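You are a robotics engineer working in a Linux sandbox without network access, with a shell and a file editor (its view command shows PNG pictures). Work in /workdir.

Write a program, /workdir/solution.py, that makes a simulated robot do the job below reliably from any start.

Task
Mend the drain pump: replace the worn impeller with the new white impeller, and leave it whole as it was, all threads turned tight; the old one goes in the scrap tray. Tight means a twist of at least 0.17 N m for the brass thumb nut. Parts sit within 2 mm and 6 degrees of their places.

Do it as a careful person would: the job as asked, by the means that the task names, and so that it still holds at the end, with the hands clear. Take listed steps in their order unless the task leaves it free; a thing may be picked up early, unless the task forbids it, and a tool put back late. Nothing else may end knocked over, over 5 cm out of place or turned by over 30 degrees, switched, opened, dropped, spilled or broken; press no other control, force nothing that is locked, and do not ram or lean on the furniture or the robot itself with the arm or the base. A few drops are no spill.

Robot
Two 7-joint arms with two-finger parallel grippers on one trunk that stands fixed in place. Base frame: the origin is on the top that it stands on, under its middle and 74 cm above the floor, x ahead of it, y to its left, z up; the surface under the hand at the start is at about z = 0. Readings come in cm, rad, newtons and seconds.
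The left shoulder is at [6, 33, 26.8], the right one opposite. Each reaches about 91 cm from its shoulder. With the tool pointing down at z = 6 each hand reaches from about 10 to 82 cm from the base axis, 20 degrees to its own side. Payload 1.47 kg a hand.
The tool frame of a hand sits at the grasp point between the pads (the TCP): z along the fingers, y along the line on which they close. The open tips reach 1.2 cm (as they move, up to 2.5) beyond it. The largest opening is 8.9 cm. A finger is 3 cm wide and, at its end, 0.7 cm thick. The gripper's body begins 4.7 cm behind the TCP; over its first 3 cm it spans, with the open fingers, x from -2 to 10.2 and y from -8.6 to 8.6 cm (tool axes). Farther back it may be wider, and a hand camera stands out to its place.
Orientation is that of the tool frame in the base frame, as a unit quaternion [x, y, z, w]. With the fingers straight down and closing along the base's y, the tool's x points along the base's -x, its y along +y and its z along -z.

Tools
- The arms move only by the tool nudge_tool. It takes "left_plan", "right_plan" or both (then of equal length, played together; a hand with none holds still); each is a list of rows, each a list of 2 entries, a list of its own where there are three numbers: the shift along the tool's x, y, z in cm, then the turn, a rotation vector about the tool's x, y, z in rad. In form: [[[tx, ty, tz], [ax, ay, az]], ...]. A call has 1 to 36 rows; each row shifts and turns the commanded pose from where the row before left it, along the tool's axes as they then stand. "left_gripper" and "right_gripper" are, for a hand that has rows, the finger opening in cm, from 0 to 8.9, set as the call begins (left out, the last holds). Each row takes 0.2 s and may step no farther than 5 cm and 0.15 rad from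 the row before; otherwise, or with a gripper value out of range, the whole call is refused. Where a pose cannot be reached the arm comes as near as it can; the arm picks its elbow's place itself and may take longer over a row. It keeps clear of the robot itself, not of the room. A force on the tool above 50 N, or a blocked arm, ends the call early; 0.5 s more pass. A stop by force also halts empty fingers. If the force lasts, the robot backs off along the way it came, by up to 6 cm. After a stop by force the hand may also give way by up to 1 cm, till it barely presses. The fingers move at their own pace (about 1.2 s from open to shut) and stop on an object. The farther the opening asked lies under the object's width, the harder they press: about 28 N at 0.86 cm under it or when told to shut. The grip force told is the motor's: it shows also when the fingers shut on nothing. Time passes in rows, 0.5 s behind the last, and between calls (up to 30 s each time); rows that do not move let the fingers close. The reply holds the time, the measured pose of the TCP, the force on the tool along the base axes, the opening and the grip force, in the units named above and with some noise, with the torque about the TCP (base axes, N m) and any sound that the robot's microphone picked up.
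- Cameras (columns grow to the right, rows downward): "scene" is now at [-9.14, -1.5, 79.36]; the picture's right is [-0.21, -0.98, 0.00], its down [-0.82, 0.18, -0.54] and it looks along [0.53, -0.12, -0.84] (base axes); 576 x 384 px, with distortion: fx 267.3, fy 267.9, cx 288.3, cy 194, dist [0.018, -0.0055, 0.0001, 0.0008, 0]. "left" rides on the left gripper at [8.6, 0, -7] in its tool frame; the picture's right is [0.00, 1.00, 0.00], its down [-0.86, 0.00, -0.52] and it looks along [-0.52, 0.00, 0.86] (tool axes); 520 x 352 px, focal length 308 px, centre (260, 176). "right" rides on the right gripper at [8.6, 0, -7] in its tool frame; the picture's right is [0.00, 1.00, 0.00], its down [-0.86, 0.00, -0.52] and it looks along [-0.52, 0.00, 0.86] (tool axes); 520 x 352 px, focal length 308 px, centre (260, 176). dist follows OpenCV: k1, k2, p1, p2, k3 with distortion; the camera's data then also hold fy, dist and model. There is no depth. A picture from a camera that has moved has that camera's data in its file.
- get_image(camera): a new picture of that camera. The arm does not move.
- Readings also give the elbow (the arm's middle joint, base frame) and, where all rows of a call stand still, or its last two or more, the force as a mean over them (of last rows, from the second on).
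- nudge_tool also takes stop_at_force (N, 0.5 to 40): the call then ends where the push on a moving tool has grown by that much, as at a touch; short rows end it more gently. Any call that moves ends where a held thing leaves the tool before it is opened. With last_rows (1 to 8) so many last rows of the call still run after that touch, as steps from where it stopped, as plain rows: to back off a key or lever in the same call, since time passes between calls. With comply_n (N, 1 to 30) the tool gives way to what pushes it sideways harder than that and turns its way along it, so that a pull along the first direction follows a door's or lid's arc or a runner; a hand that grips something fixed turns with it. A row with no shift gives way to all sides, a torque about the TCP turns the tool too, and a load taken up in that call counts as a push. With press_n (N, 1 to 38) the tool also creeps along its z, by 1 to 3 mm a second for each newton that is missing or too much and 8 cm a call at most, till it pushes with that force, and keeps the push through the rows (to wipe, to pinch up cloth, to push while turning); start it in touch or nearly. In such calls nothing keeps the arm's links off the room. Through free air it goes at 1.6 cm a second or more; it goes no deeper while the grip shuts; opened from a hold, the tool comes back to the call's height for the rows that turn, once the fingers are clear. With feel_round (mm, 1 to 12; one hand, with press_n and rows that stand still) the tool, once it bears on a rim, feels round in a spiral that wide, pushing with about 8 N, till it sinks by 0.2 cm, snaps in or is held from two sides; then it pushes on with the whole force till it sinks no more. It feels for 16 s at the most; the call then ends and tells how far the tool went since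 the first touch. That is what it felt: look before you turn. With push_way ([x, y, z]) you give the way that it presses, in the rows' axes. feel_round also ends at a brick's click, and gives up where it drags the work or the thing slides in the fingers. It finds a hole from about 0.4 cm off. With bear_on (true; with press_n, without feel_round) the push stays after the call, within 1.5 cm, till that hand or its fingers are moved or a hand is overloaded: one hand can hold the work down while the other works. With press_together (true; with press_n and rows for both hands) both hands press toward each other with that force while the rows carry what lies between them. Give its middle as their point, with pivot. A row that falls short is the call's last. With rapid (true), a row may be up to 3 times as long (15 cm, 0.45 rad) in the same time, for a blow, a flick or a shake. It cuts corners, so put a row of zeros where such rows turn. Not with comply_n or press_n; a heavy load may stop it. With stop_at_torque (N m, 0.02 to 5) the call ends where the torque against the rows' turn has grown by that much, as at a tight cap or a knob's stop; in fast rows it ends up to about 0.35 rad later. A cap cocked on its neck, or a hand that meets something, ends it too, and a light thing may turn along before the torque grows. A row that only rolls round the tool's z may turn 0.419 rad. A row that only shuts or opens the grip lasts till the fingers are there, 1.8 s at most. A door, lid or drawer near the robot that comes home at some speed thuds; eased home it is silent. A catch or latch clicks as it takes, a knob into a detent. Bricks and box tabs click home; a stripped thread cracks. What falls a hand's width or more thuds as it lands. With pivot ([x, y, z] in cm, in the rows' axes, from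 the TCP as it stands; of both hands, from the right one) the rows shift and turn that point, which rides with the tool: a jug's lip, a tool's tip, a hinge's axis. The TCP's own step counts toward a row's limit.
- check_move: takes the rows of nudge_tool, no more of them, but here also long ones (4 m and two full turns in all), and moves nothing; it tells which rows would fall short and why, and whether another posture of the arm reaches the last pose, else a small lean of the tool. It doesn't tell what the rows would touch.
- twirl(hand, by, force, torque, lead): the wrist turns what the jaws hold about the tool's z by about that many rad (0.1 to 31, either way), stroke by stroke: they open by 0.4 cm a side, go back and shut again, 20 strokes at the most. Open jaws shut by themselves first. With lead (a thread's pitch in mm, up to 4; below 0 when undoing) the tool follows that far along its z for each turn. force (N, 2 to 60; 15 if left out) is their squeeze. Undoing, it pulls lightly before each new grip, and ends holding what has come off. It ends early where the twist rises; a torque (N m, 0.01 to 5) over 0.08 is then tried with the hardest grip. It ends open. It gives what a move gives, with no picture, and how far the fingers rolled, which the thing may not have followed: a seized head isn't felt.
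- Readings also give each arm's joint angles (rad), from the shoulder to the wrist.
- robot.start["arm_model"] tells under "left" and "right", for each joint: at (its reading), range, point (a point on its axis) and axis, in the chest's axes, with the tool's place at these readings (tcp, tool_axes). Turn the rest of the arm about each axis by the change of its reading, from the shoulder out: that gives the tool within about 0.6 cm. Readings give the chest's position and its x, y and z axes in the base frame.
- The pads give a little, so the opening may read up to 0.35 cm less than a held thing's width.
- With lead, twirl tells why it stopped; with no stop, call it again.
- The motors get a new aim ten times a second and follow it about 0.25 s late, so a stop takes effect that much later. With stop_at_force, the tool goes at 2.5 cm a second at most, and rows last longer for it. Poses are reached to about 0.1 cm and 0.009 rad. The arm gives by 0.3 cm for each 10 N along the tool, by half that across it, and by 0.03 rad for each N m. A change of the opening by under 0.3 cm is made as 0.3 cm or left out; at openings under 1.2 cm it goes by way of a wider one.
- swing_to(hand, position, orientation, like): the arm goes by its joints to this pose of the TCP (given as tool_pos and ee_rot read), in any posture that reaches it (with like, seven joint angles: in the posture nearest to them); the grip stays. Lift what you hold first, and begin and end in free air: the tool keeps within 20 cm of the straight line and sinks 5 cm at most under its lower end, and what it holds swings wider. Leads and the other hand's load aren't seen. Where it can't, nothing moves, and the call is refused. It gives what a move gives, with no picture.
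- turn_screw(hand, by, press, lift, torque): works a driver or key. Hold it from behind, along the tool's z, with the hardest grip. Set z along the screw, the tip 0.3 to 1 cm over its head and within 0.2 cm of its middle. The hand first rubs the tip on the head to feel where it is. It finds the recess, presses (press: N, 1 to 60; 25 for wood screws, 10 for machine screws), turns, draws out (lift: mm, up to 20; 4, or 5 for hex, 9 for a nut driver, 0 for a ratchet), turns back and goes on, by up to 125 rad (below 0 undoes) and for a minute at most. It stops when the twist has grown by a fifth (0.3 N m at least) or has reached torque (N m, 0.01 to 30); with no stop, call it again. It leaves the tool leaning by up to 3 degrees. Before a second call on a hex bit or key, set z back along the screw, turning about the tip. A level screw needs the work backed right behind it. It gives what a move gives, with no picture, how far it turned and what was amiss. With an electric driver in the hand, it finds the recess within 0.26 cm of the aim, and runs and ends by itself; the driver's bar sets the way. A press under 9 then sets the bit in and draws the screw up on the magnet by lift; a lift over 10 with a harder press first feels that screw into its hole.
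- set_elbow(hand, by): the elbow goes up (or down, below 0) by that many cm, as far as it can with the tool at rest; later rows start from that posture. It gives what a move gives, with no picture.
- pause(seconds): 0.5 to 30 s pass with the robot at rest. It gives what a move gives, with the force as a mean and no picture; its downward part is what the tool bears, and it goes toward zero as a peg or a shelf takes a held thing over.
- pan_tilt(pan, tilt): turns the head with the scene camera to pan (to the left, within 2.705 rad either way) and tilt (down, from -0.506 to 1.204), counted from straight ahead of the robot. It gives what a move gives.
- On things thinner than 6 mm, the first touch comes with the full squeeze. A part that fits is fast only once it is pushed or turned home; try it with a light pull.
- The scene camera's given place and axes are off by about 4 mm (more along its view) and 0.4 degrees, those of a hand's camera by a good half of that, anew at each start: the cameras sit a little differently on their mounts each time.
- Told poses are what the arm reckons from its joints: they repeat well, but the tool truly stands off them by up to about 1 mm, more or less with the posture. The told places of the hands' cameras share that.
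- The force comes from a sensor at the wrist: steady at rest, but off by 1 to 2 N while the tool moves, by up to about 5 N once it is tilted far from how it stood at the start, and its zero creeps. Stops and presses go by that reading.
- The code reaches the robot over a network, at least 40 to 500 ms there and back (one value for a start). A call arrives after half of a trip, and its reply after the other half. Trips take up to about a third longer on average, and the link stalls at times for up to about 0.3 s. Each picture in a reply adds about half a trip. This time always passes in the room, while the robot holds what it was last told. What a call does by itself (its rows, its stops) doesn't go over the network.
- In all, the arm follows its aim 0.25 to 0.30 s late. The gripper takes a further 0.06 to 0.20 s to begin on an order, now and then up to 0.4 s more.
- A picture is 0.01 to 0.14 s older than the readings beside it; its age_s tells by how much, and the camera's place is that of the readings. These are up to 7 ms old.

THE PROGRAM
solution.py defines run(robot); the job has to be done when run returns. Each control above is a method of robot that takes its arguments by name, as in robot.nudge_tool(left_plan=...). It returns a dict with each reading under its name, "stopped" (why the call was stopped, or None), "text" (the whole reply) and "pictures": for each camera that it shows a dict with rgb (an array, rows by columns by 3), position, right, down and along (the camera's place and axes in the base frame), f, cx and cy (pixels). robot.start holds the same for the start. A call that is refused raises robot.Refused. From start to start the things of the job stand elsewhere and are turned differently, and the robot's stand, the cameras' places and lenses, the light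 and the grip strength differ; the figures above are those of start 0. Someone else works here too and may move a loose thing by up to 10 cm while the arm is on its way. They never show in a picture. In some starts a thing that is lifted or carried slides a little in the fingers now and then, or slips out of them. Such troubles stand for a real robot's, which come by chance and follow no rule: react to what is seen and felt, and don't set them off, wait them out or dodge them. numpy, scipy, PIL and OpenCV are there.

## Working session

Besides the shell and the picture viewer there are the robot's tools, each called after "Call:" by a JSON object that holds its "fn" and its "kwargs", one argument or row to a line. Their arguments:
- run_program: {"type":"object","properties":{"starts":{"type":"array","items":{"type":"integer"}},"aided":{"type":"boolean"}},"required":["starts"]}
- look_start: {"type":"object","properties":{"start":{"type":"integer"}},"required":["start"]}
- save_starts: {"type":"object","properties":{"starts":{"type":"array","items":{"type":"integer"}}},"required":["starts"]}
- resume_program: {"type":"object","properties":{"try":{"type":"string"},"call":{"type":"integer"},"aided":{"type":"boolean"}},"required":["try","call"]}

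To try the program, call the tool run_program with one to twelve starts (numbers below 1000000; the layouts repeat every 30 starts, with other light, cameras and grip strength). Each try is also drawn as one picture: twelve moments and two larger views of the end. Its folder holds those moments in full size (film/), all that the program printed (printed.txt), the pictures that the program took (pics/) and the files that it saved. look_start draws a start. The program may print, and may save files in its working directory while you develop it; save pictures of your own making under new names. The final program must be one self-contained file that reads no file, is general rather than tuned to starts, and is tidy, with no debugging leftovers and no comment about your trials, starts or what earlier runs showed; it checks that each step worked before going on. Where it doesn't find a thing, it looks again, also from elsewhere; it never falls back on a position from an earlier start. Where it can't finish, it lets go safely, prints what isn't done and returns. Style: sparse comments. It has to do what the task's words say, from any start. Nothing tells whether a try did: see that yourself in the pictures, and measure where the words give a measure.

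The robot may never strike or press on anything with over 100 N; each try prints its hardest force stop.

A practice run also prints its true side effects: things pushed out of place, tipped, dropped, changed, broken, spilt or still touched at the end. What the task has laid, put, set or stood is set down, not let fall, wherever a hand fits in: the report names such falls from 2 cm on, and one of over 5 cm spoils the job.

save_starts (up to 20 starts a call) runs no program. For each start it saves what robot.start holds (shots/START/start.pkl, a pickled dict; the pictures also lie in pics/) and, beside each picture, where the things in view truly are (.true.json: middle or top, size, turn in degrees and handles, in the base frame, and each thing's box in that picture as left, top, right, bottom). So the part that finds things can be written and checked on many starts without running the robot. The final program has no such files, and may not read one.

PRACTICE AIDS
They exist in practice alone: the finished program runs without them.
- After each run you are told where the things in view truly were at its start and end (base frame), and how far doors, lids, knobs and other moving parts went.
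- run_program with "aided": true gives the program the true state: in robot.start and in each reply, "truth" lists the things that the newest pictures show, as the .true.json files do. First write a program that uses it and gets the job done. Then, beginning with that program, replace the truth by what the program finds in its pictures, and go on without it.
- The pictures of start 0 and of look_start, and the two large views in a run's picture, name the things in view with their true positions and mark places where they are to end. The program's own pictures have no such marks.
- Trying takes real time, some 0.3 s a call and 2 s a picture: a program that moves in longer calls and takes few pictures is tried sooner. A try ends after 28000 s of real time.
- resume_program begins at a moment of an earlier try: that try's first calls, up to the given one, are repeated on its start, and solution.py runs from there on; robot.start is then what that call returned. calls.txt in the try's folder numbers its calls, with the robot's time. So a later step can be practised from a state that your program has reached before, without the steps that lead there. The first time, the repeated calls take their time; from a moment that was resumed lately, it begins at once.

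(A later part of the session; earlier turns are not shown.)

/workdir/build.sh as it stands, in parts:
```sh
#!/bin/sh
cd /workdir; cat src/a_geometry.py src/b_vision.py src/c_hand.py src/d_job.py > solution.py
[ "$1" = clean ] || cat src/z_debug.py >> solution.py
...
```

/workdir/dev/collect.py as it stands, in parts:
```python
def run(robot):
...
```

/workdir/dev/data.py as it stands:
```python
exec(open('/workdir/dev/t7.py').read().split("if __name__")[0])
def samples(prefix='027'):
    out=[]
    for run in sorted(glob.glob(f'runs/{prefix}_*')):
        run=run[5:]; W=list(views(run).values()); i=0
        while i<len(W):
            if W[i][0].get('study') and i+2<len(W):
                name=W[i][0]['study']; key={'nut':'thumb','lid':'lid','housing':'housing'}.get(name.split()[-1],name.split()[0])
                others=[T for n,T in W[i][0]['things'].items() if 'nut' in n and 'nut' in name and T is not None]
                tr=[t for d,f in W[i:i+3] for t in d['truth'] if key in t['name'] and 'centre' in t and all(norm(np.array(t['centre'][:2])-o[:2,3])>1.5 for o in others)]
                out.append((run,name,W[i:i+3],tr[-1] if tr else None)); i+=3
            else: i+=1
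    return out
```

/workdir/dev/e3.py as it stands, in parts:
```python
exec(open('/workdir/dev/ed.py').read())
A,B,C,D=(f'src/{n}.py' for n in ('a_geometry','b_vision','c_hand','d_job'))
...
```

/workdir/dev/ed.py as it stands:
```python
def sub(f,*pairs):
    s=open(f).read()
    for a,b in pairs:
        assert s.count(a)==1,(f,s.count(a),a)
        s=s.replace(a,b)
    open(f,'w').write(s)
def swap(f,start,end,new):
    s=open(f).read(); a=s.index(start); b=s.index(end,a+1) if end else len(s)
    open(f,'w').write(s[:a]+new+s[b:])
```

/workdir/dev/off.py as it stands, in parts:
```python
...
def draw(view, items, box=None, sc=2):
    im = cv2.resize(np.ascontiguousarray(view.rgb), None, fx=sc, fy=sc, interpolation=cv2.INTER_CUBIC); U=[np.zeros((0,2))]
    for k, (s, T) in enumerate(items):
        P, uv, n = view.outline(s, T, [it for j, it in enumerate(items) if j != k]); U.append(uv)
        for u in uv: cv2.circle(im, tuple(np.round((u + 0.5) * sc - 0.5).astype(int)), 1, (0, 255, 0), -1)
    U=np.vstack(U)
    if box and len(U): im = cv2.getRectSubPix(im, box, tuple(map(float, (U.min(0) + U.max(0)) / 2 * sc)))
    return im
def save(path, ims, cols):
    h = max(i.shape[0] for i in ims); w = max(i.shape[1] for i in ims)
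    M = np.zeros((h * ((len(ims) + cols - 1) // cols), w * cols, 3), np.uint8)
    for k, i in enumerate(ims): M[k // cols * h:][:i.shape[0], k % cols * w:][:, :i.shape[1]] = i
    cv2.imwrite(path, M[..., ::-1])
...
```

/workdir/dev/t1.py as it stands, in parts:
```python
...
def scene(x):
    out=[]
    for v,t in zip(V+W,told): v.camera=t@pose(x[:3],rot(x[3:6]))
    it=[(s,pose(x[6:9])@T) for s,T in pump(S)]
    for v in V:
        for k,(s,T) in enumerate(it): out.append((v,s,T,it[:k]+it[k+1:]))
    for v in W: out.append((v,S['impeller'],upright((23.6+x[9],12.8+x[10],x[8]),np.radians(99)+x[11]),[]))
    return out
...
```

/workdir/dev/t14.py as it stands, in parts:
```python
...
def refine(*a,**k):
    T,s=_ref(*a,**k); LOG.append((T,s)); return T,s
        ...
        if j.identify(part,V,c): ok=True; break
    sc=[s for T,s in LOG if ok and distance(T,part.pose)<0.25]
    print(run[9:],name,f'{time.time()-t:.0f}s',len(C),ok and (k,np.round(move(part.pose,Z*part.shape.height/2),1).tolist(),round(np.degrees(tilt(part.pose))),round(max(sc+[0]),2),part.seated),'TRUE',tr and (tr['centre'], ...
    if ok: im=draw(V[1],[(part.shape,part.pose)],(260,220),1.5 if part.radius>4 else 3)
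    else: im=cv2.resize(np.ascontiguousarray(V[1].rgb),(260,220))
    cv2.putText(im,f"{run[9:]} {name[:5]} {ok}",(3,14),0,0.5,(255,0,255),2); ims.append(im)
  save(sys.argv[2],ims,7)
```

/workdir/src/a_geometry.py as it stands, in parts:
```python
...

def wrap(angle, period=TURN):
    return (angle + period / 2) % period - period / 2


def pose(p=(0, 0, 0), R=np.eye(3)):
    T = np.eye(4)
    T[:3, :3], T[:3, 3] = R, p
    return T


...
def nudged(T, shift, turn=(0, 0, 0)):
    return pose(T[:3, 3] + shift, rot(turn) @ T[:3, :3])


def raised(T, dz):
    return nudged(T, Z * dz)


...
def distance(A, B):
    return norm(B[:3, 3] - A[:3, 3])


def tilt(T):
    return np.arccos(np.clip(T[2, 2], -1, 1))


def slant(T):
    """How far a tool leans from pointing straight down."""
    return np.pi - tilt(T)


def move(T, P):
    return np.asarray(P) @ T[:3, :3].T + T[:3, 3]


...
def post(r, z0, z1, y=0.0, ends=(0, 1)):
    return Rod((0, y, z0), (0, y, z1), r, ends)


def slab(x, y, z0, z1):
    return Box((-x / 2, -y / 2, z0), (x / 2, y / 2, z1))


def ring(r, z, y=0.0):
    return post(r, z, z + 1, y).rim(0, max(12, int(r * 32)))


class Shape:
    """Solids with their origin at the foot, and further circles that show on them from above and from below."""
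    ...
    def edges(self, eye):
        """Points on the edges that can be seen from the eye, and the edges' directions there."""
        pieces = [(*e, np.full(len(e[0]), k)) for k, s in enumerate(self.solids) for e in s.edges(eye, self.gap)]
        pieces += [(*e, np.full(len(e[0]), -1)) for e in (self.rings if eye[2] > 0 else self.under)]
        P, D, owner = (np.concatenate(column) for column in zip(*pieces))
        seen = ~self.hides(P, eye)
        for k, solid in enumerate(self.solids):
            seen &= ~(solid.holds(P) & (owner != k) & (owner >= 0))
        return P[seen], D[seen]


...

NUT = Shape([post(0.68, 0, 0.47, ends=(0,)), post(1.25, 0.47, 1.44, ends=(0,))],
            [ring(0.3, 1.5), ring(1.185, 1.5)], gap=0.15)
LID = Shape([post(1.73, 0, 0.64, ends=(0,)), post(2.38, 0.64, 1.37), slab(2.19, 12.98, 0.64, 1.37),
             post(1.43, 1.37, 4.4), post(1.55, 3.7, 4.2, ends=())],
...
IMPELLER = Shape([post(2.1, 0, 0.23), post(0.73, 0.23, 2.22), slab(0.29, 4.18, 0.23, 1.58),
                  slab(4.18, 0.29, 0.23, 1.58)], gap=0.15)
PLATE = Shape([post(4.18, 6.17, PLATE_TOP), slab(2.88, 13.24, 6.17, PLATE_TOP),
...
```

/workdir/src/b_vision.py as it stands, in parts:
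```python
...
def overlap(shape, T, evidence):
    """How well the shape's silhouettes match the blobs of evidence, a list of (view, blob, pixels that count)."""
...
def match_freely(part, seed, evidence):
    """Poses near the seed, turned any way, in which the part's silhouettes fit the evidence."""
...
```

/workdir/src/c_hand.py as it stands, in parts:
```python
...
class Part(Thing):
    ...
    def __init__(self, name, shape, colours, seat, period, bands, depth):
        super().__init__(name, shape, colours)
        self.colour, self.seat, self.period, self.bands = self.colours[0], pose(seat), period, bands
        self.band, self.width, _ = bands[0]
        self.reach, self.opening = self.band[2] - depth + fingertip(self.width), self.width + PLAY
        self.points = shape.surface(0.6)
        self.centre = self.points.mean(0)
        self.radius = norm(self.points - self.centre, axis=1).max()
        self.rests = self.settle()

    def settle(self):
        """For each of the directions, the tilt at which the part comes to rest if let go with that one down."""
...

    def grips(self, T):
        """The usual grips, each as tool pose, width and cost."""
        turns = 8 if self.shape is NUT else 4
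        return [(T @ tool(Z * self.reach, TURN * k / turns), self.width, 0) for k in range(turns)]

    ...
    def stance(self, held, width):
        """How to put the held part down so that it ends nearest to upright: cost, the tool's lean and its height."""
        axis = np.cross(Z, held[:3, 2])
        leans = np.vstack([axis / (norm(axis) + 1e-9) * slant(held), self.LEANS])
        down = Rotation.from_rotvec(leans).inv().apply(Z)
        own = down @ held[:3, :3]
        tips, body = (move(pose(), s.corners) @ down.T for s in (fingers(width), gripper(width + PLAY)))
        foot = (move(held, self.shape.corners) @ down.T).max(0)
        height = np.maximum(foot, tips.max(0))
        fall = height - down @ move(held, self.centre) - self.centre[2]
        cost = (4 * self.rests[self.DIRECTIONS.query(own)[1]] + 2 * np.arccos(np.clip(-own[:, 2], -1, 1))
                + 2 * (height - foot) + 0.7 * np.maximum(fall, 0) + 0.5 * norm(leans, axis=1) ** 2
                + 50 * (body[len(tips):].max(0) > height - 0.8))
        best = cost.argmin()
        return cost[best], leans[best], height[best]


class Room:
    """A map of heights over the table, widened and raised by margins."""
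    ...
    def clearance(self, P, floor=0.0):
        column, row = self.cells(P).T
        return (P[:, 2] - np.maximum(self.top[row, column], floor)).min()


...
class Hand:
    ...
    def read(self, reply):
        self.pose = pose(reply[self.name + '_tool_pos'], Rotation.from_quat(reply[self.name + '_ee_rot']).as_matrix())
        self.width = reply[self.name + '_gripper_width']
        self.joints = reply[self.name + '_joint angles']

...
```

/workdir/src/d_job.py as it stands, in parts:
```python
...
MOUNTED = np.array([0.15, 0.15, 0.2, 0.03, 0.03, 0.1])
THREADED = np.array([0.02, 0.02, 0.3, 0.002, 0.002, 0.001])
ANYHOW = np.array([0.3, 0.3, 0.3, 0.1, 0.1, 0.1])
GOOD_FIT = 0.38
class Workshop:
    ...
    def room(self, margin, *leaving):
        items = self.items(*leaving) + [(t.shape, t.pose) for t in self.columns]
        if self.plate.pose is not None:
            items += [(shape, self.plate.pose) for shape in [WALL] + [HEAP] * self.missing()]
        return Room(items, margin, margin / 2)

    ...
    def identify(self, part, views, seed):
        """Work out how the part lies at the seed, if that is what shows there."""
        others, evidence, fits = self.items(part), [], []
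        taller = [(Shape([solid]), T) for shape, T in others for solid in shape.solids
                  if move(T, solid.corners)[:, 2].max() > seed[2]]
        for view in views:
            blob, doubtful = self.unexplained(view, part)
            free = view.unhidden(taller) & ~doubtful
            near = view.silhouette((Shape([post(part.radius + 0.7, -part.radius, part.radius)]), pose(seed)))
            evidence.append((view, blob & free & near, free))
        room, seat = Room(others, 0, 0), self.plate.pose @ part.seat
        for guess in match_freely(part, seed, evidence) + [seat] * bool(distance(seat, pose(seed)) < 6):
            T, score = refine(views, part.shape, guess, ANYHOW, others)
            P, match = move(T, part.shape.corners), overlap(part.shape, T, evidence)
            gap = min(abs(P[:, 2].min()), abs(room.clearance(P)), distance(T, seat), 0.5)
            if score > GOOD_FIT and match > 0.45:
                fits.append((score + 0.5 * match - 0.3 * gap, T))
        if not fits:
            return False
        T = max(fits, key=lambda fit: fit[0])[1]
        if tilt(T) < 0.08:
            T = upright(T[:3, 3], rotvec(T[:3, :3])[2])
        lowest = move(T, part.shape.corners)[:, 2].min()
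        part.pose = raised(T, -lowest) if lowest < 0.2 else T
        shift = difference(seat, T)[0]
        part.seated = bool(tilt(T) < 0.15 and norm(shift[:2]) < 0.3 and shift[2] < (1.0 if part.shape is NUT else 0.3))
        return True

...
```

View /workdir/v/a.png

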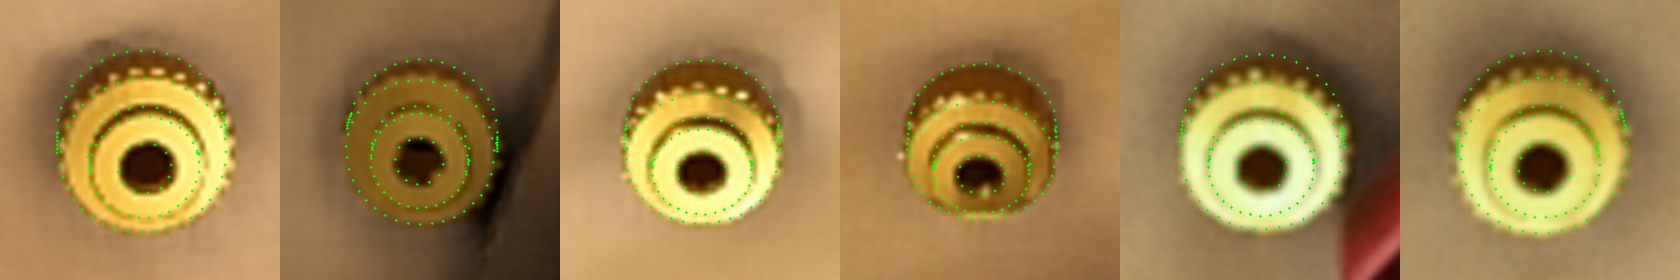

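```bash
cd /workdir; python - <<'E'
exec(open('dev/ed.py').read())
swap('src/a_geometry.py','NUT = Shape','LID = Shape','''NUT = Shape([post(0.78, 0, 0.47, ends=(0,)), post(1.25, 0.47, 1.44, ends=())],
            [ring(1.25, 0.47), ring(0.3, 1.5), ring(1.185, 1.5)],
            [ring(0.38, 0), ring(0.8, 0.36), ring(1.2, 0.38), ring(1.25, 1.42)], 0.15)
''')
sub('src/a_geometry.py',("(self.rings if eye[2] > 0 else self.under)","(self.rings if eye[2] > self.height / 2 else self.under)"),
("slab(4.18, 0.29, 0.23, 1.58)], gap=0.15)","slab(4.18, 0.29, 0.23, 1.58)], (), [ring(0.36, 0)], 0.15)"))
swap('src/c_hand.py','        self.rests = self.settle()','    def grips(','''        self.rests, self.rest_tilts = self.topple()

    def topple(self):
        """For each direction that may point down as the part is let go: the one that then ends up pointing down,
        and the greatest tilt at rest that it or its neighbours lead to."""
        D = self.DIRECTIONS.data
        heights, near = ((self.shape.corners - self.centre) @ D.T).max(0), self.DIRECTIONS.query(D, 19)[1]
        downhill = near[np.arange(len(D)), heights[near].argmin(1)]
        for _ in range(7):
            downhill = downhill[downhill]
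        return D[downhill], np.arccos(-D[downhill, 2])[near].max(1)

    def settled(self, T):
        """The pose turned about the part's centre into the way it would come to rest."""
        down = T[:3, :3] @ self.rests[self.DIRECTIONS.query(-T[2, :3])[1]]
        return nudged(T @ pose(self.centre), 0 * Z, swing(down, -Z)) @ pose(-self.centre)

''')
sub('src/c_hand.py',("4 * self.rests[","4 * self.rest_tilts["),
('''        axis = np.cross(Z, held[:3, 2])
        leans = np.vstack([axis / (norm(axis) + 1e-9) * slant(held), self.LEANS])
''','''        leans = np.vstack([swing(-held[:3, 2], Z), self.LEANS])
'''),
("tips, body = (move(pose(), s.corners) @ down.T for s in","tips, body = (s.corners @ down.T for s in"))
sub('src/a_geometry.py',('''def wrap(angle''','''def swing(a, b):
    """The shortest turn that takes the direction a to b."""
    axis = np.cross(a, b)
    return axis / (norm(axis) + 1e-9) * np.arctan2(norm(axis), a @ b)


def wrap(angle'''))
swap('src/d_job.py',"        room, seat = Room(others, 0, 0)","        if not fits:",'''        room, seat = Room(others, 0, 0), self.plate.pose @ part.seat

        def gap(T):
            P = move(T, part.shape.corners)
            return min(P[:, 2].min(), room.clearance(P), key=abs)

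        loose = match_freely(part, seed, evidence)
        resting = [raised(T, -gap(T)) for T in map(part.settled, loose) if abs(gap(T)) < 1.0]
        seated = [seat] if distance(seat, pose(seed)) < 6 else []
        for guesses, spread, bonus in ((loose, ANYHOW, 0), (resting, RESTING, 0.06), (seated, MOUNTED, 0.06)):
            for guess in guesses:
                T, score = refine(views, part.shape, guess, spread, others)
                match = overlap(part.shape, T, evidence)
                if score > GOOD_FIT and match > 0.45:
                    fits.append((score + 0.5 * match + bonus - 0.2 * np.clip(-move(T, part.points)[:, 2].min(), 0, 1), T))
''')
sub('src/d_job.py',("ANYHOW = ","RESTING = np.array([0.3, 0.3, 0.02, 0.005, 0.005, 0.15])\nANYHOW = "))
sub('dev/t14.py',("distance(T,part.pose)<0.25]","distance(T,part.pose)<0.25 and abs(tilt(T)-tilt(part.pose))<0.1]"),("round(max(sc+[0]),2)","float(round(max(sc+[0]),2)),'rival',float(round(max([0]+[s for T,s in LOG if abs(tilt(T)-tilt(part.pose))>0.8]),2))"))
E
export OMP_NUM_THREADS=1; python dev/t14.py 'nut' v/a.png > /tmp/o1 2>&1 & python dev/t14.py 'impeller|lid|housing' v/b.png; wait; cat /tmp/o1
```

```text
14 lid 2s 1 (0, [39.6, 16.4, 2.2], 0, 0.68, 'rival', 0.56, False) TRUE None 
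14 housing 2s 1 (0, [37.7, 12.1, 3.1], 10, 0.63, 'rival', 0.34, False) TRUE None 
14 worn impeller 2s 4 (0, [27.6, 5.0, 1.1], 0, 0.6, 'rival', 0.41, False) TRUE None 
14 white impeller 1s 2 (0, [44.5, -7.3, 1.1], 0, 0.69, 'rival', 0.53, False) TRUE None 
16 lid 2s 1 (0, [10.5, -0.2, 2.2], 0, 0.81, 'rival', 0.32, False) TRUE None 
16 housing 4s 2 False TRUE None ([[8.0, 8.0, 2.0], [17.0, 10.0, 2.0]], np.float64(0.26))
16 worn impeller 3s 4 (1, [34.6, 9.0, 7.9], 0, 0.64, 'rival', 0.54, False) TRUE None 
16 white impeller 2s 4 (0, [37.1, 6.4, 8.1], 144, 0.74, 'rival', 0.21, False) TRUE None 
17 lid 2s 1 (0, [26.5, -4.1, 2.2], 0, 0.75, 'rival', 0.6, False) TRUE ([26.5, -4.1, 2.2], 0) 
17 housing 3s 1 (0, [44.7, 5.0, 2.9], 90, 0.6, 'rival', 0.17, False) TRUE None 
17 worn impeller 2s 4 (0, [21.4, 12.1, 1.1], 0, 0.44, 'rival', 0.37, False) TRUE None 
17 white impeller 2s 2 (0, [39.5, -20.1, 1.1], 0, 0.74, 'rival', 0.56, False) TRUE None 
19 lid 2s 1 (0, [16.1, 0.5, 2.2], 0, 0.7, 'rival', 0.56, False) TRUE ([16.1, 0.5, 2.2], 0) 
19 housing 2s 4 (0, [24.4, -23.8, 2.6], 0, 0.65, 'rival', 0.34, False) TRUE ([23.2, -22.9, 2.6], 0) 
19 worn impeller 2s 4 (0, [32.8, -36.2, 1.3], 145, 0.57, 'rival', 0.3, False) TRUE ([32.8, -36.1, 1.3], 144) 
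19 white impeller 2s 4 (0, [28.4, 6.1, 1.1], 0, 0.69, 'rival', 0.55, False) TRUE ([28.5, 6.1, 1.2], 0) 
20 lid 2s 2 (0, [6.7, -4.9, 2.2], 0, 0.7, 'rival', 0.66, False) TRUE ([6.6, -4.8, 2.2], 0) 
20 housing 3s 3 (0, [26.2, 10.8, 2.6], 0, 0.69, 'rival', 0.35, False) TRUE ([24.7, 10.5, 2.6], 0) 
20 worn impeller 2s 4 (0, [40.7, -0.7, 1.1], 0, 0.66, 'rival', 0.56, False) TRUE ([40.7, -0.7, 1.2], 0) 
20 white impeller 2s 4 (0, [14.8, -2.5, 1.3], 162, 0.47, 'rival', 0.33, False) TRUE ([14.7, -2.0, 1.3], 144) 
21 lid 2s 1 (0, [26.9, -6.4, 2.1], 106, 0.66, 'rival', 0.22, False) TRUE ([26.9, -6.4, 2.1], 107) 
21 housing 2s 3 (0, [22.3, 4.8, 2.6], 0, 0.67, 'rival', 0.33, False) TRUE ([21.0, 5.3, 2.6], 0) 
21 worn impeller 2s 4 (0, [39.3, 2.9, 1.1], 0, 0.59, 'rival', 0.53, False) TRUE ([39.3, 2.8, 1.2], 0) 
21 white impeller 2s 4 (0, [33.4, 3.9, 8.8], 30, 0.66, 'rival', 0.44, False) TRUE ([33.4, 3.9, 8.8], 30) 
23 lid 2s 1 (0, [31.4, 21.6, 2.4], 8, 0.52, 'rival', 0.59, False) TRUE ([31.3, 21.5, 2.3], 5) 
23 housing 2s 1 (0, [46.7, 1.6, 2.6], 0, 0.58, 'rival', 0.34, False) TRUE ([45.2, 1.7, 2.6], 0) 
23 worn impeller 5s 4 (2, [22.6, -11.2, 1.1], 0, 0.38, 'rival', 0.46, False) TRUE None 
23 white impeller 2s 4 (0, [30.0, 7.0, 7.9], 180, 0.67, 'rival', 0.32, False) TRUE None 
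24 lid 2s 1 (0, [28.9, 10.2, 2.2], 0, 0.6, 'rival', 0.51, False) TRUE None 
24 housing 6s 4 False TRUE None ([[42.0, -6.0, 2.0], [4.0, -3.0, 2.0], [25.0, -10.0, 2.0], [22.0, -18.0, 2.0]], np.float64(0.3))
25 lid 2s 1 (0, [13.6, 22.4, 2.2], 0, 0.75, 'rival', 0.6, False) TRUE ([13.6, 22.4, 2.2], 0) 
26 lid 1s 1 (0, [49.4, -4.0, 2.2], 0, 0.61, 'rival', 0.48, False) TRUE ([49.4, -4.0, 2.2], 0) 
26 housing 2s 2 (0, [42.2, 5.6, 2.9], 89, 0.58, 'rival', 0.0, False) TRUE ([42.5, 5.4, 4.2], 90) 
26 worn impeller 2s 1 (0, [22.9, 14.5, 1.1], 0, 0.65, 'rival', 0.52, False) TRUE ([22.9, 14.5, 1.2], 0) 
26 white impeller 2s 2 (0, [32.5, 9.0, 1.1], 0, 0.72, 'rival', 0.59, False) TRUE ([32.5, 9.0, 1.2], 0) 
28 lid 2s 2 (0, [23.5, 0.5, 2.2], 0, 0.5, 'rival', 0.48, False) TRUE ([23.5, 0.5, 2.2], 0) 
29 lid 2s 1 (0, [26.6, 13.8, 2.2], 0, 0.65, 'rival', 0.54, False) TRUE ([26.5, 13.8, 2.2], 0) 
14 second thumb nut 1s 1 (0, [13.1, -11.6, 0.7], 180, 0.63, 'rival', 0.63, False) TRUE None 
16 first thumb nut 1s 1 (0, [49.9, 24.1, 0.7], 180, 0.66, 'rival', 0.49, False) TRUE ([49.9, 24.1, 0.8], 180) 
16 second thumb nut 1s 1 (0, [38.2, 28.2, 0.7], 180, 0.64, 'rival', 0.67, False) TRUE None 
17 first thumb nut 1s 1 (0, [45.0, -3.5, 0.7], 180, 0.65, 'rival', 0.5, False) TRUE None 
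17 second thumb nut 1s 2 (0, [46.8, -10.9, 1.2], 89, 0.62, 'rival', 0.32, False) TRUE ([46.7, -10.9, 1.3], 90) 
19 first thumb nut 1s 1 (0, [38.5, -12.0, 0.7], 180, 0.49, 'rival', 0.47, False) TRUE ([38.4, -12.0, 0.8], 180) 
19 second thumb nut 1s 1 (0, [30.7, -22.8, 1.2], 90, 0.63, 'rival', 0.0, False) TRUE ([30.8, -22.8, 1.3], 90) 
20 first thumb nut 1s 1 (0, [12.6, 0.2, 1.2], 90, 0.62, 'rival', 0.0, False) TRUE ([12.6, 0.2, 1.3], 90) 
20 second thumb nut 1s 1 (0, [24.2, -17.2, 0.7], 180, 0.61, 'rival', 0.64, False) TRUE ([24.2, -17.1, 0.8], 180) 
21 first thumb nut 1s 1 (0, [19.0, -15.5, 0.7], 180, 0.65, 'rival', 0.59, False) TRUE ([19.0, -15.5, 0.8], 180) 
21 second thumb nut 1s 1 (0, [18.7, -11.6, 0.7], 0, 0.66, 'rival', 0.3, False) TRUE ([18.7, -11.6, 0.8], 0) 
23 first thumb nut 0s 0 False TRUE None ([], 0)
23 second thumb nut 1s 1 (0, [25.9, 24.5, 0.7], 0, 0.78, 'rival', 0.41, False) TRUE ([25.9, 24.5, 0.8], 0) 
24 first thumb nut 1s 1 (0, [27.6, -9.5, 0.7], 180, 0.57, 'rival', 0.53, False) TRUE None 
24 second thumb nut 1s 2 (0, [27.6, -9.4, 0.7], 180, 0.52, 'rival', 0.5, False) TRUE None 
25 first thumb nut 1s 4 (0, [11.0, 35.4, 1.2], 90, 0.4, 'rival', 0.35, False) TRUE ([10.8, 27.0, 1.2], 90) 
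25 second thumb nut 1s 4 (0, [36.8, 10.0, 16.2], 39, 0.61, 'rival', 0.38, False) TRUE ([36.8, 10.0, 16.2], 40) 
26 first thumb nut 1s 1 (0, [41.7, -22.9, 0.7], 180, 0.61, 'rival', 0.57, False) TRUE ([41.7, -22.9, 0.8], 180) 
26 second thumb nut 1s 1 (0, [47.0, -17.2, 0.7], 180, 0.55, 'rival', 0.55, False) TRUE ([47.0, -17.2, 0.8], 180) 
28 first thumb nut 1s 1 (0, [21.4, -5.5, 0.7], 180, 0.57, 'rival', 0.44, False) TRUE ([21.4, -5.5, 0.8], 180) 
28 second thumb nut 1s 4 (0, [36.8, -4.8, 16.2], 44, 0.62, 'rival', 0.25, False) TRUE ([36.8, -4.9, 16.2], 43) 
29 first thumb nut 1s 1 (0, [42.4, 22.9, 0.7], 180, 0.65, 'rival', 0.48, False) TRUE ([42.4, 22.9, 0.8], 180) 
29 second thumb nut 1s 1 (0, [34.3, 25.2, 1.3], 91, 0.65, 'rival', 0.28, False) TRUE ([34.3, 25.2, 1.3], 90) 
```

View /workdir/v/b.png

```text
read_image /workdir/v/b.png failed: ret.returncode=1, ret.stderr=b'convert: the picture is 10920x6336 pixels; each side may be at most 4096\n'
```

```bash
cd /workdir; python - <<'E'
exec(open('dev/ed.py').read())
sub('dev/t14.py',("    if ok: im=draw(V[1],[(part.shape,part.pose)],(260,220),1.5 if part.radius>4 else 3)\n    else: im=cv2.resize(np.ascontiguousarray(V[1].rgb),(260,220))\n    cv2.putText(im,f\"{run[9:]} {name[:5]} {ok}\",(3,14),0,0.5,(255,0,255),2); ims.append(im)\n  save(sys.argv[2],ims,7)",
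"    for v in V:\n      im=draw(v,[(part.shape,part.pose)] if ok else [],None,1); cv2.putText(im,f\"{run[9:]} {name[:5]} {ok}\",(3,14),0,0.5,(255,0,255),2); ims.append(im)\n  if len(ims)<22: save(sys.argv[2],ims,3)"))
E
python dev/t14.py '25 first|20 white|23 worn|16 hous' v/a.png
```

```text
16 housing 4s 2 False TRUE None ([[8.0, 8.0, 2.0], [17.0, 10.0, 2.0]], np.float64(0.26))
20 white impeller 2s 4 (0, [14.8, -2.5, 1.3], 162, 0.47, 'rival', 0.33, False) TRUE ([14.7, -2.0, 1.3], 144) 
23 worn impeller 4s 4 (2, [22.6, -11.2, 1.1], 0, 0.38, 'rival', 0.46, False) TRUE None 
25 first thumb nut 1s 4 (0, [11.0, 35.4, 1.2], 90, 0.4, 'rival', 0.35, False) TRUE ([10.8, 27.0, 1.2], 90) 
```

View /workdir/v/a.png

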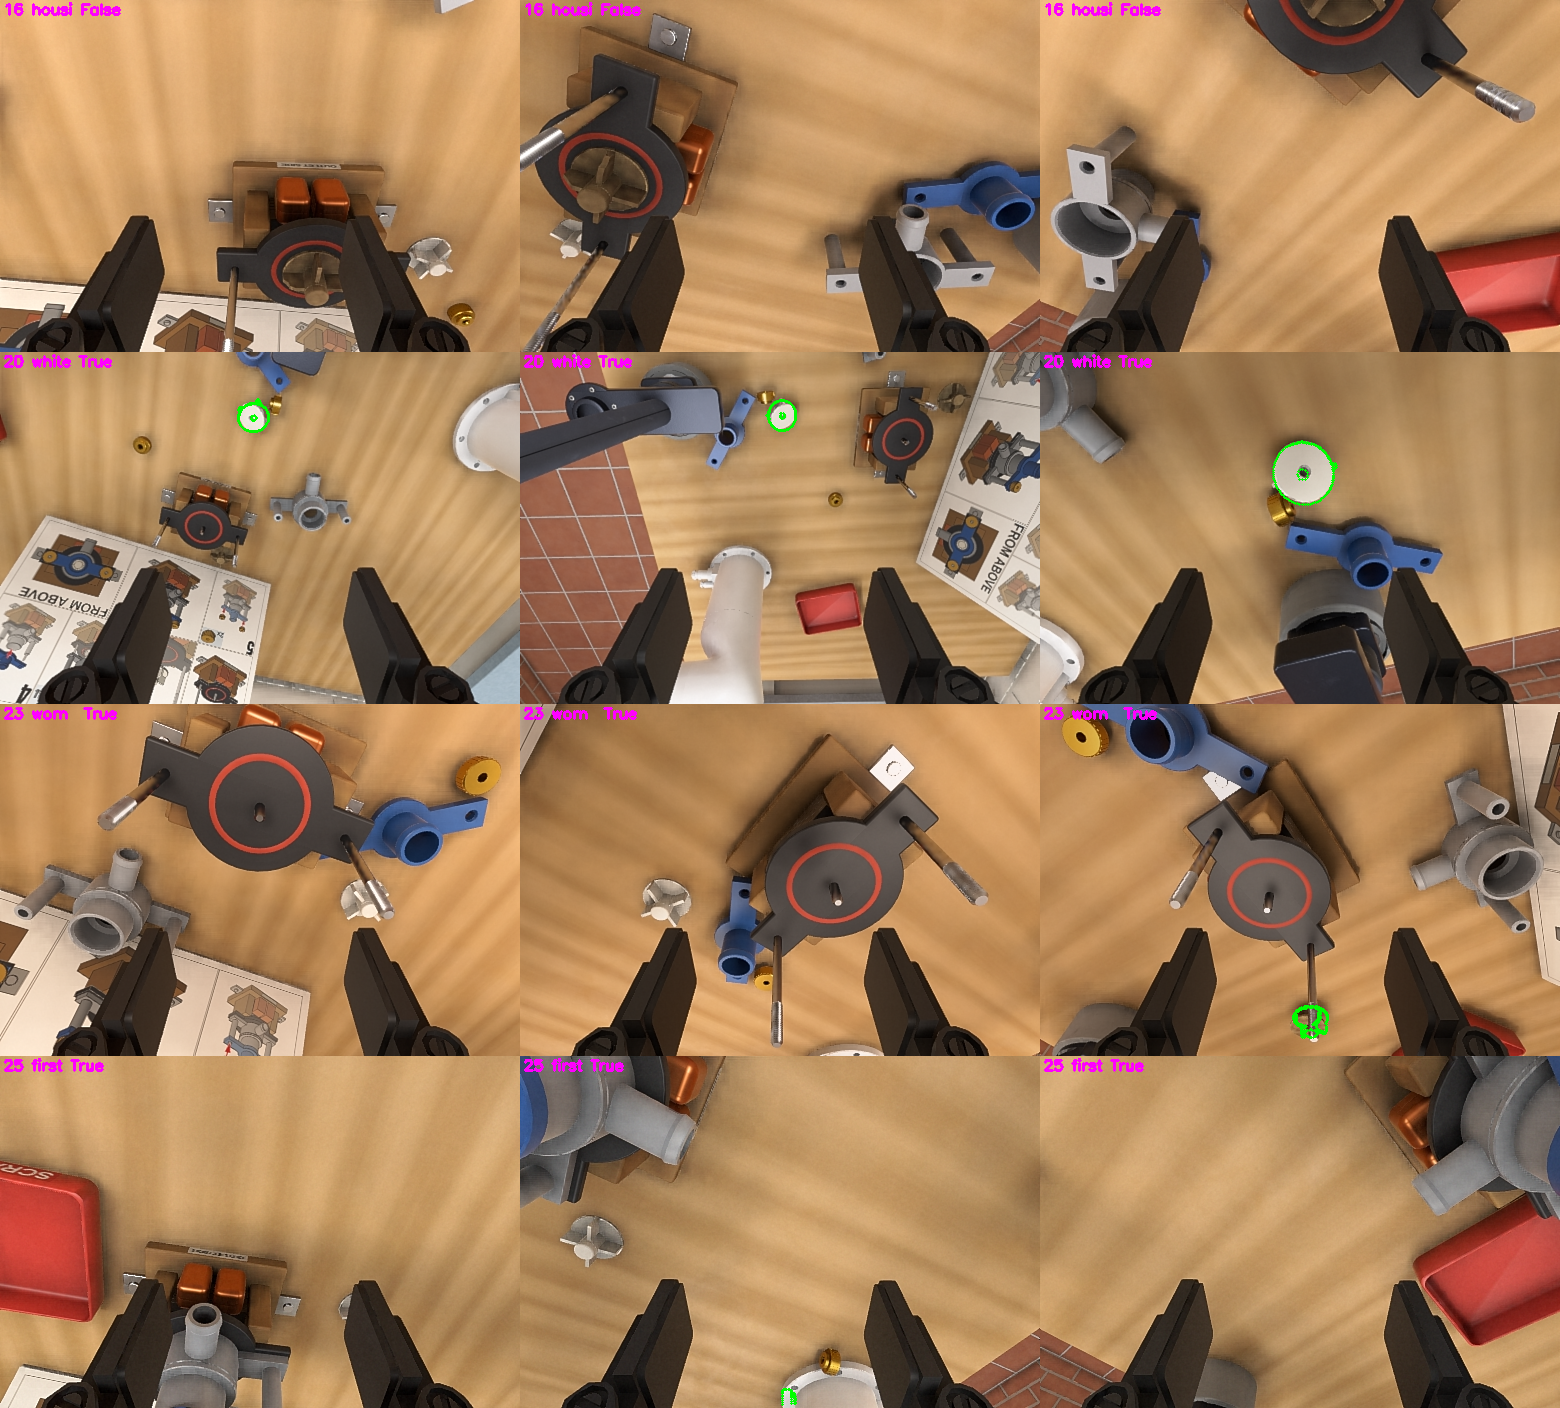

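```bash
cd /workdir && wc -l src/*.py && cat src/a_geometry.py
```

```text
  289 src/a_geometry.py
  264 src/b_vision.py
  273 src/c_hand.py
  632 src/d_job.py
   79 src/z_debug.py
 1537 total
"""Replace the drain pump's worn impeller. Lengths are in cm, angles in rad, poses are 4 x 4 matrices."""
from collections import Counter
from functools import lru_cache

import cv2
import numpy as np
from numpy.linalg import inv, norm
from scipy.ndimage import binary_fill_holes
from scipy.spatial import cKDTree
from scipy.spatial.transform import Rotation

X, Y, Z = np.eye(3)
DOWN = np.diag([-1.0, 1.0, -1.0])
TURN = 2 * np.pi


class Mishap(Exception):
    """A step went wrong and may be tried again."""


# Poses

def rot(vector):
    return cv2.Rodrigues(np.asarray(vector, float))[0]


def rotvec(R):
    return Rotation.from_matrix(R).as_rotvec()


def swing(a, b):
    """The shortest turn that takes the direction a to b."""
    axis = np.cross(a, b)
    return axis / (norm(axis) + 1e-9) * np.arctan2(norm(axis), a @ b)


def wrap(angle, period=TURN):
    return (angle + period / 2) % period - period / 2


def pose(p=(0, 0, 0), R=np.eye(3)):
    T = np.eye(4)
    T[:3, :3], T[:3, 3] = R, p
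    return T


def upright(p, yaw=0.0):
    return pose(p, rot(Z * yaw))


def tool(p, yaw, lean=(0, 0, 0)):
    return pose(p, rot(Z * yaw) @ DOWN @ rot(lean))


def yaw_and_lean(T):
    q = Rotation.from_matrix(T[:3, :3] @ DOWN).as_quat()
    yaw = 2 * np.arctan2(q[2], q[3])
    return yaw, rotvec(DOWN @ rot(-Z * yaw) @ T[:3, :3])


def nudged(T, shift, turn=(0, 0, 0)):
    return pose(T[:3, 3] + shift, rot(turn) @ T[:3, :3])


def raised(T, dz):
    return nudged(T, Z * dz)


def backed(T, by):
    return T @ pose(-Z * by)


def difference(A, B):
    return B[:3, 3] - A[:3, 3], rotvec(B[:3, :3] @ A[:3, :3].T)


def distance(A, B):
    return norm(B[:3, 3] - A[:3, 3])


def tilt(T):
    return np.arccos(np.clip(T[2, 2], -1, 1))


def slant(T):
    """How far a tool leans from pointing straight down."""
    return np.pi - tilt(T)


def move(T, P):
    return np.asarray(P) @ T[:3, :3].T + T[:3, 3]


def between(A, B, step):
    shift, turn = difference(A, B)
    n = int(max(norm(shift) / step, norm(turn) / min(0.14, step / 8))) + 1
    return [nudged(A, shift * i / n, turn * i / n) for i in range(1, n + 1)]


def sphere(n):
    """n directions, spread evenly."""
    z, angle = np.linspace(-1, 1, n), np.arange(n) * np.pi * (3 - np.sqrt(5))
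    return np.c_[np.sqrt(1 - z * z) * np.cos(angle), np.sqrt(1 - z * z) * np.sin(angle), z]


# Shapes

SKIN = 0.01


def line(a, b, gap):
    length = norm(b - a)
    n = max(0, int(length / gap - 0.3))
    return a + (np.arange(n)[:, None] + 1) / (n + 1) * (b - a), np.tile((b - a) / length, (n, 1))


class Rod:
    """A solid cylinder from a to b; ends names the rims that show as edges."""

    def __init__(self, a, b, r, ends=(0, 1)):
        self.a, self.r, self.ends = np.array(a, float), r, ends
        self.h = norm(b - self.a)
        self.w = (b - self.a) / self.h
        self.u = np.cross(Y, self.w)
        self.v = np.cross(self.w, self.u)
        self.axes = np.c_[self.u, self.v, self.w]
        self.corners = np.vstack([self.rim(h, 24)[0] for h in (0, self.h)])

    def rim(self, h, n):
        t = (np.arange(n)[:, None] + 0.5) * TURN / n
        return (self.a + h * self.w + self.r * (np.cos(t) * self.u + np.sin(t) * self.v),
                np.cos(t) * self.v - np.sin(t) * self.u)

    def edges(self, eye, gap):
        out = [self.rim(end * self.h, max(10, int(TURN * self.r / gap))) for end in self.ends]
        du, dv, _ = (eye - self.a) @ self.axes
        if np.hypot(du, dv) > 1.05 * self.r:
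            for side in (-1, 1):
                t = np.arctan2(dv, du) + side * np.arccos(self.r / np.hypot(du, dv))
                p = self.a + self.r * (np.cos(t) * self.u + np.sin(t) * self.v)
                out.append(line(p, p + self.h * self.w, gap))
        return out

    def holds(self, P):
        q = (P - self.a) @ self.axes
        return (np.hypot(q[:, 0], q[:, 1]) < self.r + SKIN) & (abs(q[:, 2] - self.h / 2) < self.h / 2 + SKIN)

    def span(self, P, D):
        p, d = (P - self.a) @ self.axes, D @ self.axes
        a = (d[:, :2] ** 2).sum(1) + 1e-12
        b = (p[:, :2] * d[:, :2]).sum(1)
        root = np.sqrt(np.maximum(b * b - a * ((p[:, :2] ** 2).sum(1) - (self.r - SKIN) ** 2), 0))
        t = (np.array([[SKIN], [self.h - SKIN]]) - p[:, 2]) / (d[:, 2] + 1e-12)
        return np.maximum((-b - root) / a, t.min(0)), np.minimum((-b + root) / a, t.max(0))

    def surface(self, gap):
        heights = np.linspace(0, self.h, int(self.h / gap) + 2)
        return np.vstack([self.rim(h, int(TURN * self.r / gap) + 6)[0] for h in heights])


class Box:
    """A solid box between two corners."""

    def __init__(self, a, b):
        self.lo, self.hi = np.minimum(a, b), np.maximum(a, b)
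        self.corners = np.array([np.where([i & 1, i & 2, i & 4], self.hi, self.lo) for i in range(8)], float)

    def edges(self, eye, gap):
        return [line(self.corners[i], self.corners[i | b], gap) for i in range(8) for b in (1, 2, 4) if not i & b]

    def holds(self, P):
        return ((P > self.lo - SKIN) & (P < self.hi + SKIN)).all(1)

    def span(self, P, D):
        t = (np.array([self.lo + SKIN, self.hi - SKIN])[:, None] - P) / (D + 1e-12)
        return t.min(0).max(1), t.max(0).min(1)

    def surface(self, gap):
        P = np.stack(np.meshgrid(*[np.linspace(a, b, int((b - a) / gap) + 2) for a, b in zip(self.lo, self.hi)]), -1)
        return P[(np.isclose(P, self.lo) | np.isclose(P, self.hi)).any(-1)]


def post(r, z0, z1, y=0.0, ends=(0, 1)):
    return Rod((0, y, z0), (0, y, z1), r, ends)


def slab(x, y, z0, z1):
    return Box((-x / 2, -y / 2, z0), (x / 2, y / 2, z1))


def ring(r, z, y=0.0):
    return post(r, z, z + 1, y).rim(0, max(12, int(r * 32)))


class Shape:
    """Solids with their origin at the foot, and further circles that show on them from above and from below."""

    def __init__(self, solids, rings=(), under=(), gap=0.25):
        self.solids, self.rings, self.under, self.gap = solids, rings, under, gap
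        self.corners = np.vstack([s.corners for s in solids])
        self.cuts = np.cumsum([len(s.corners) for s in solids])[:-1]
        self.height = self.corners[:, 2].max()

    def surface(self, gap):
        return np.vstack([solid.surface(gap) for solid in self.solids])

    def holds(self, P):
        return any(solid.holds(P).any() for solid in self.solids)

    def hides(self, P, eye):
        out = np.zeros(len(P), bool)
        for solid in self.solids:
            t0, t1 = solid.span(P, eye - P)
            out |= np.minimum(t1, 1) > np.maximum(t0, 0) + 1e-5
        return out

    def depth(self, eye, D):
        spans = [solid.span(eye[None], D) for solid in self.solids]
        return np.min([np.where(t1 > np.maximum(t0, 0), t0, 999) for t0, t1 in spans], 0)

    def edges(self, eye):
        """Points on the edges that can be seen from the eye, and the edges' directions there."""
        pieces = [(*e, np.full(len(e[0]), k)) for k, s in enumerate(self.solids) for e in s.edges(eye, self.gap)]
        pieces += [(*e, np.full(len(e[0]), -1)) for e in (self.rings if eye[2] > self.height / 2 else self.under)]
        P, D, owner = (np.concatenate(column) for column in zip(*pieces))
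        seen = ~self.hides(P, eye)
        for k, solid in enumerate(self.solids):
            seen &= ~(solid.holds(P) & (owner != k) & (owner >= 0))
        return P[seen], D[seen]


STUDS = (5.4, -5.4)
STUD_TOP, SHAFT_TOP, PLATE_TOP, TRAY_FLOOR = 14.09, 8.5, 6.8, 0.35

NUT = Shape([post(0.78, 0, 0.47, ends=(0,)), post(1.25, 0.47, 1.44, ends=())],
            [ring(1.25, 0.47), ring(0.3, 1.5), ring(1.185, 1.5)],
            [ring(0.38, 0), ring(0.8, 0.36), ring(1.2, 0.38), ring(1.25, 1.42)], 0.15)
LID = Shape([post(1.73, 0, 0.64, ends=(0,)), post(2.38, 0.64, 1.37), slab(2.19, 12.98, 0.64, 1.37),
             post(1.43, 1.37, 4.4), post(1.55, 3.7, 4.2, ends=())],
            [ring(1.17, 4.4)] + [ring(0.46, 1.37, y) for y in STUDS])
HOUSING = Shape([post(2.9, 0, 2.91), post(2.2, 2.91, 5.17), slab(2.2, 13.0, 0, 0.64),
                 Rod((-2, 0, 1.42), (-5.87, 0, 1.42), 1.06, (1,)), Rod((-5.1, 0, 1.42), (-5.67, 0, 1.42), 1.14, ())]
                + [post(0.69, 0.64, 5.17, y) for y in STUDS],
                [ring(1.9, 5.17)] + [ring(0.38, 5.17, y) for y in STUDS])
IMPELLER = Shape([post(2.1, 0, 0.23), post(0.73, 0.23, 2.22), slab(0.29, 4.18, 0.23, 1.58),
                  slab(4.18, 0.29, 0.23, 1.58)], (), [ring(0.36, 0)], 0.15)
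PLATE = Shape([post(4.18, 6.17, PLATE_TOP), slab(2.88, 13.24, 6.17, PLATE_TOP),
               post(0.19, PLATE_TOP, SHAFT_TOP, ends=(1,))]
              + [post(0.278, PLATE_TOP, STUD_TOP, y, (1,)) for y in STUDS],
              [ring(2.51, PLATE_TOP), ring(2.87, PLATE_TOP)])
MOTOR = Shape([slab(9.94, 11.9, 0, 1.09), slab(2.23, 16.4, 0, 0.5), slab(5.86, 9.66, 1.09, 6.1),
               Box((-4.7, -2.8, 1.09), (0, 2.8, 5.0))])
TRAY = Shape([slab(10.0, 12.0, 0, TRAY_FLOOR)] + [Box((s * x, s * y, 0), (s * 5.2, s * 6.2, 2.8))
                                                  for s in (-1, 1) for x, y in ((4.7, -6.2), (-5.2, 5.7))])
LEAFLET = Shape([slab(19.3 * (1 - k / 12), 42.0, 26.5 * k / 12, 26.5 * (k + 1) / 12) for k in range(12)])
COLUMN = Shape([post(7.0, 0, 45.0)])

# In the pump's frame: the wall behind the bench, its shelf, and the space that a part fallen on the pump may take.
WALL = Shape([Box((44, -200, 0), (99, 200, 120))])
SHELF = Box((22, -14, 56), (60, -200, 120))
HEAP = Shape([post(7.0, 0, 19.0)])


def fingertip(opening):
    """How far the tips reach beyond the TCP."""
    return np.sqrt(5.5 ** 2 - (opening / 2 - 0.9) ** 2) - 2.98


def fingers(opening):
    end, w = fingertip(opening), opening / 2
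    return Shape([box for s in (-1, 1) for box in (
        Box((-1.6, s * (w - 0.03), end), (1.6, s * (w + 0.85), end - 2.0)),
        Box((-1.6, s * (w - 0.03), end - 1.5), (1.6, s * (w + 1.5), end - 6.0)),
        Box((-1.7, s * (w + 0.2), end - 3.9), (2.1, s * (w + 2.6), end - 7.0)),
        Box((-1.7, s * (w + 0.2), end - 4.9), (2.1, s * (w + 5.0), end - 8.0)))])


def gripper(opening):
    """The fingers, the gripper's body with its camera, and the wrist."""
    return Shape(fingers(opening).solids + [
        Box((-2.4, -5.1, -4.5), (2.9, 5.1, -8)), Box((-3.4, -4.8, -8), (3.4, 4.8, -15)),
        Box((-5.8, -1.8, -7.7), (-3, 1.8, -11.6)), Box((3, -1.5, -6), (10.7, 1.5, -12.5)),
        Box((-4, -4, -15), (4, 4, -30))])


@lru_cache(None)
def gripper_points(opening):
    return gripper(opening).surface(1.2)
```

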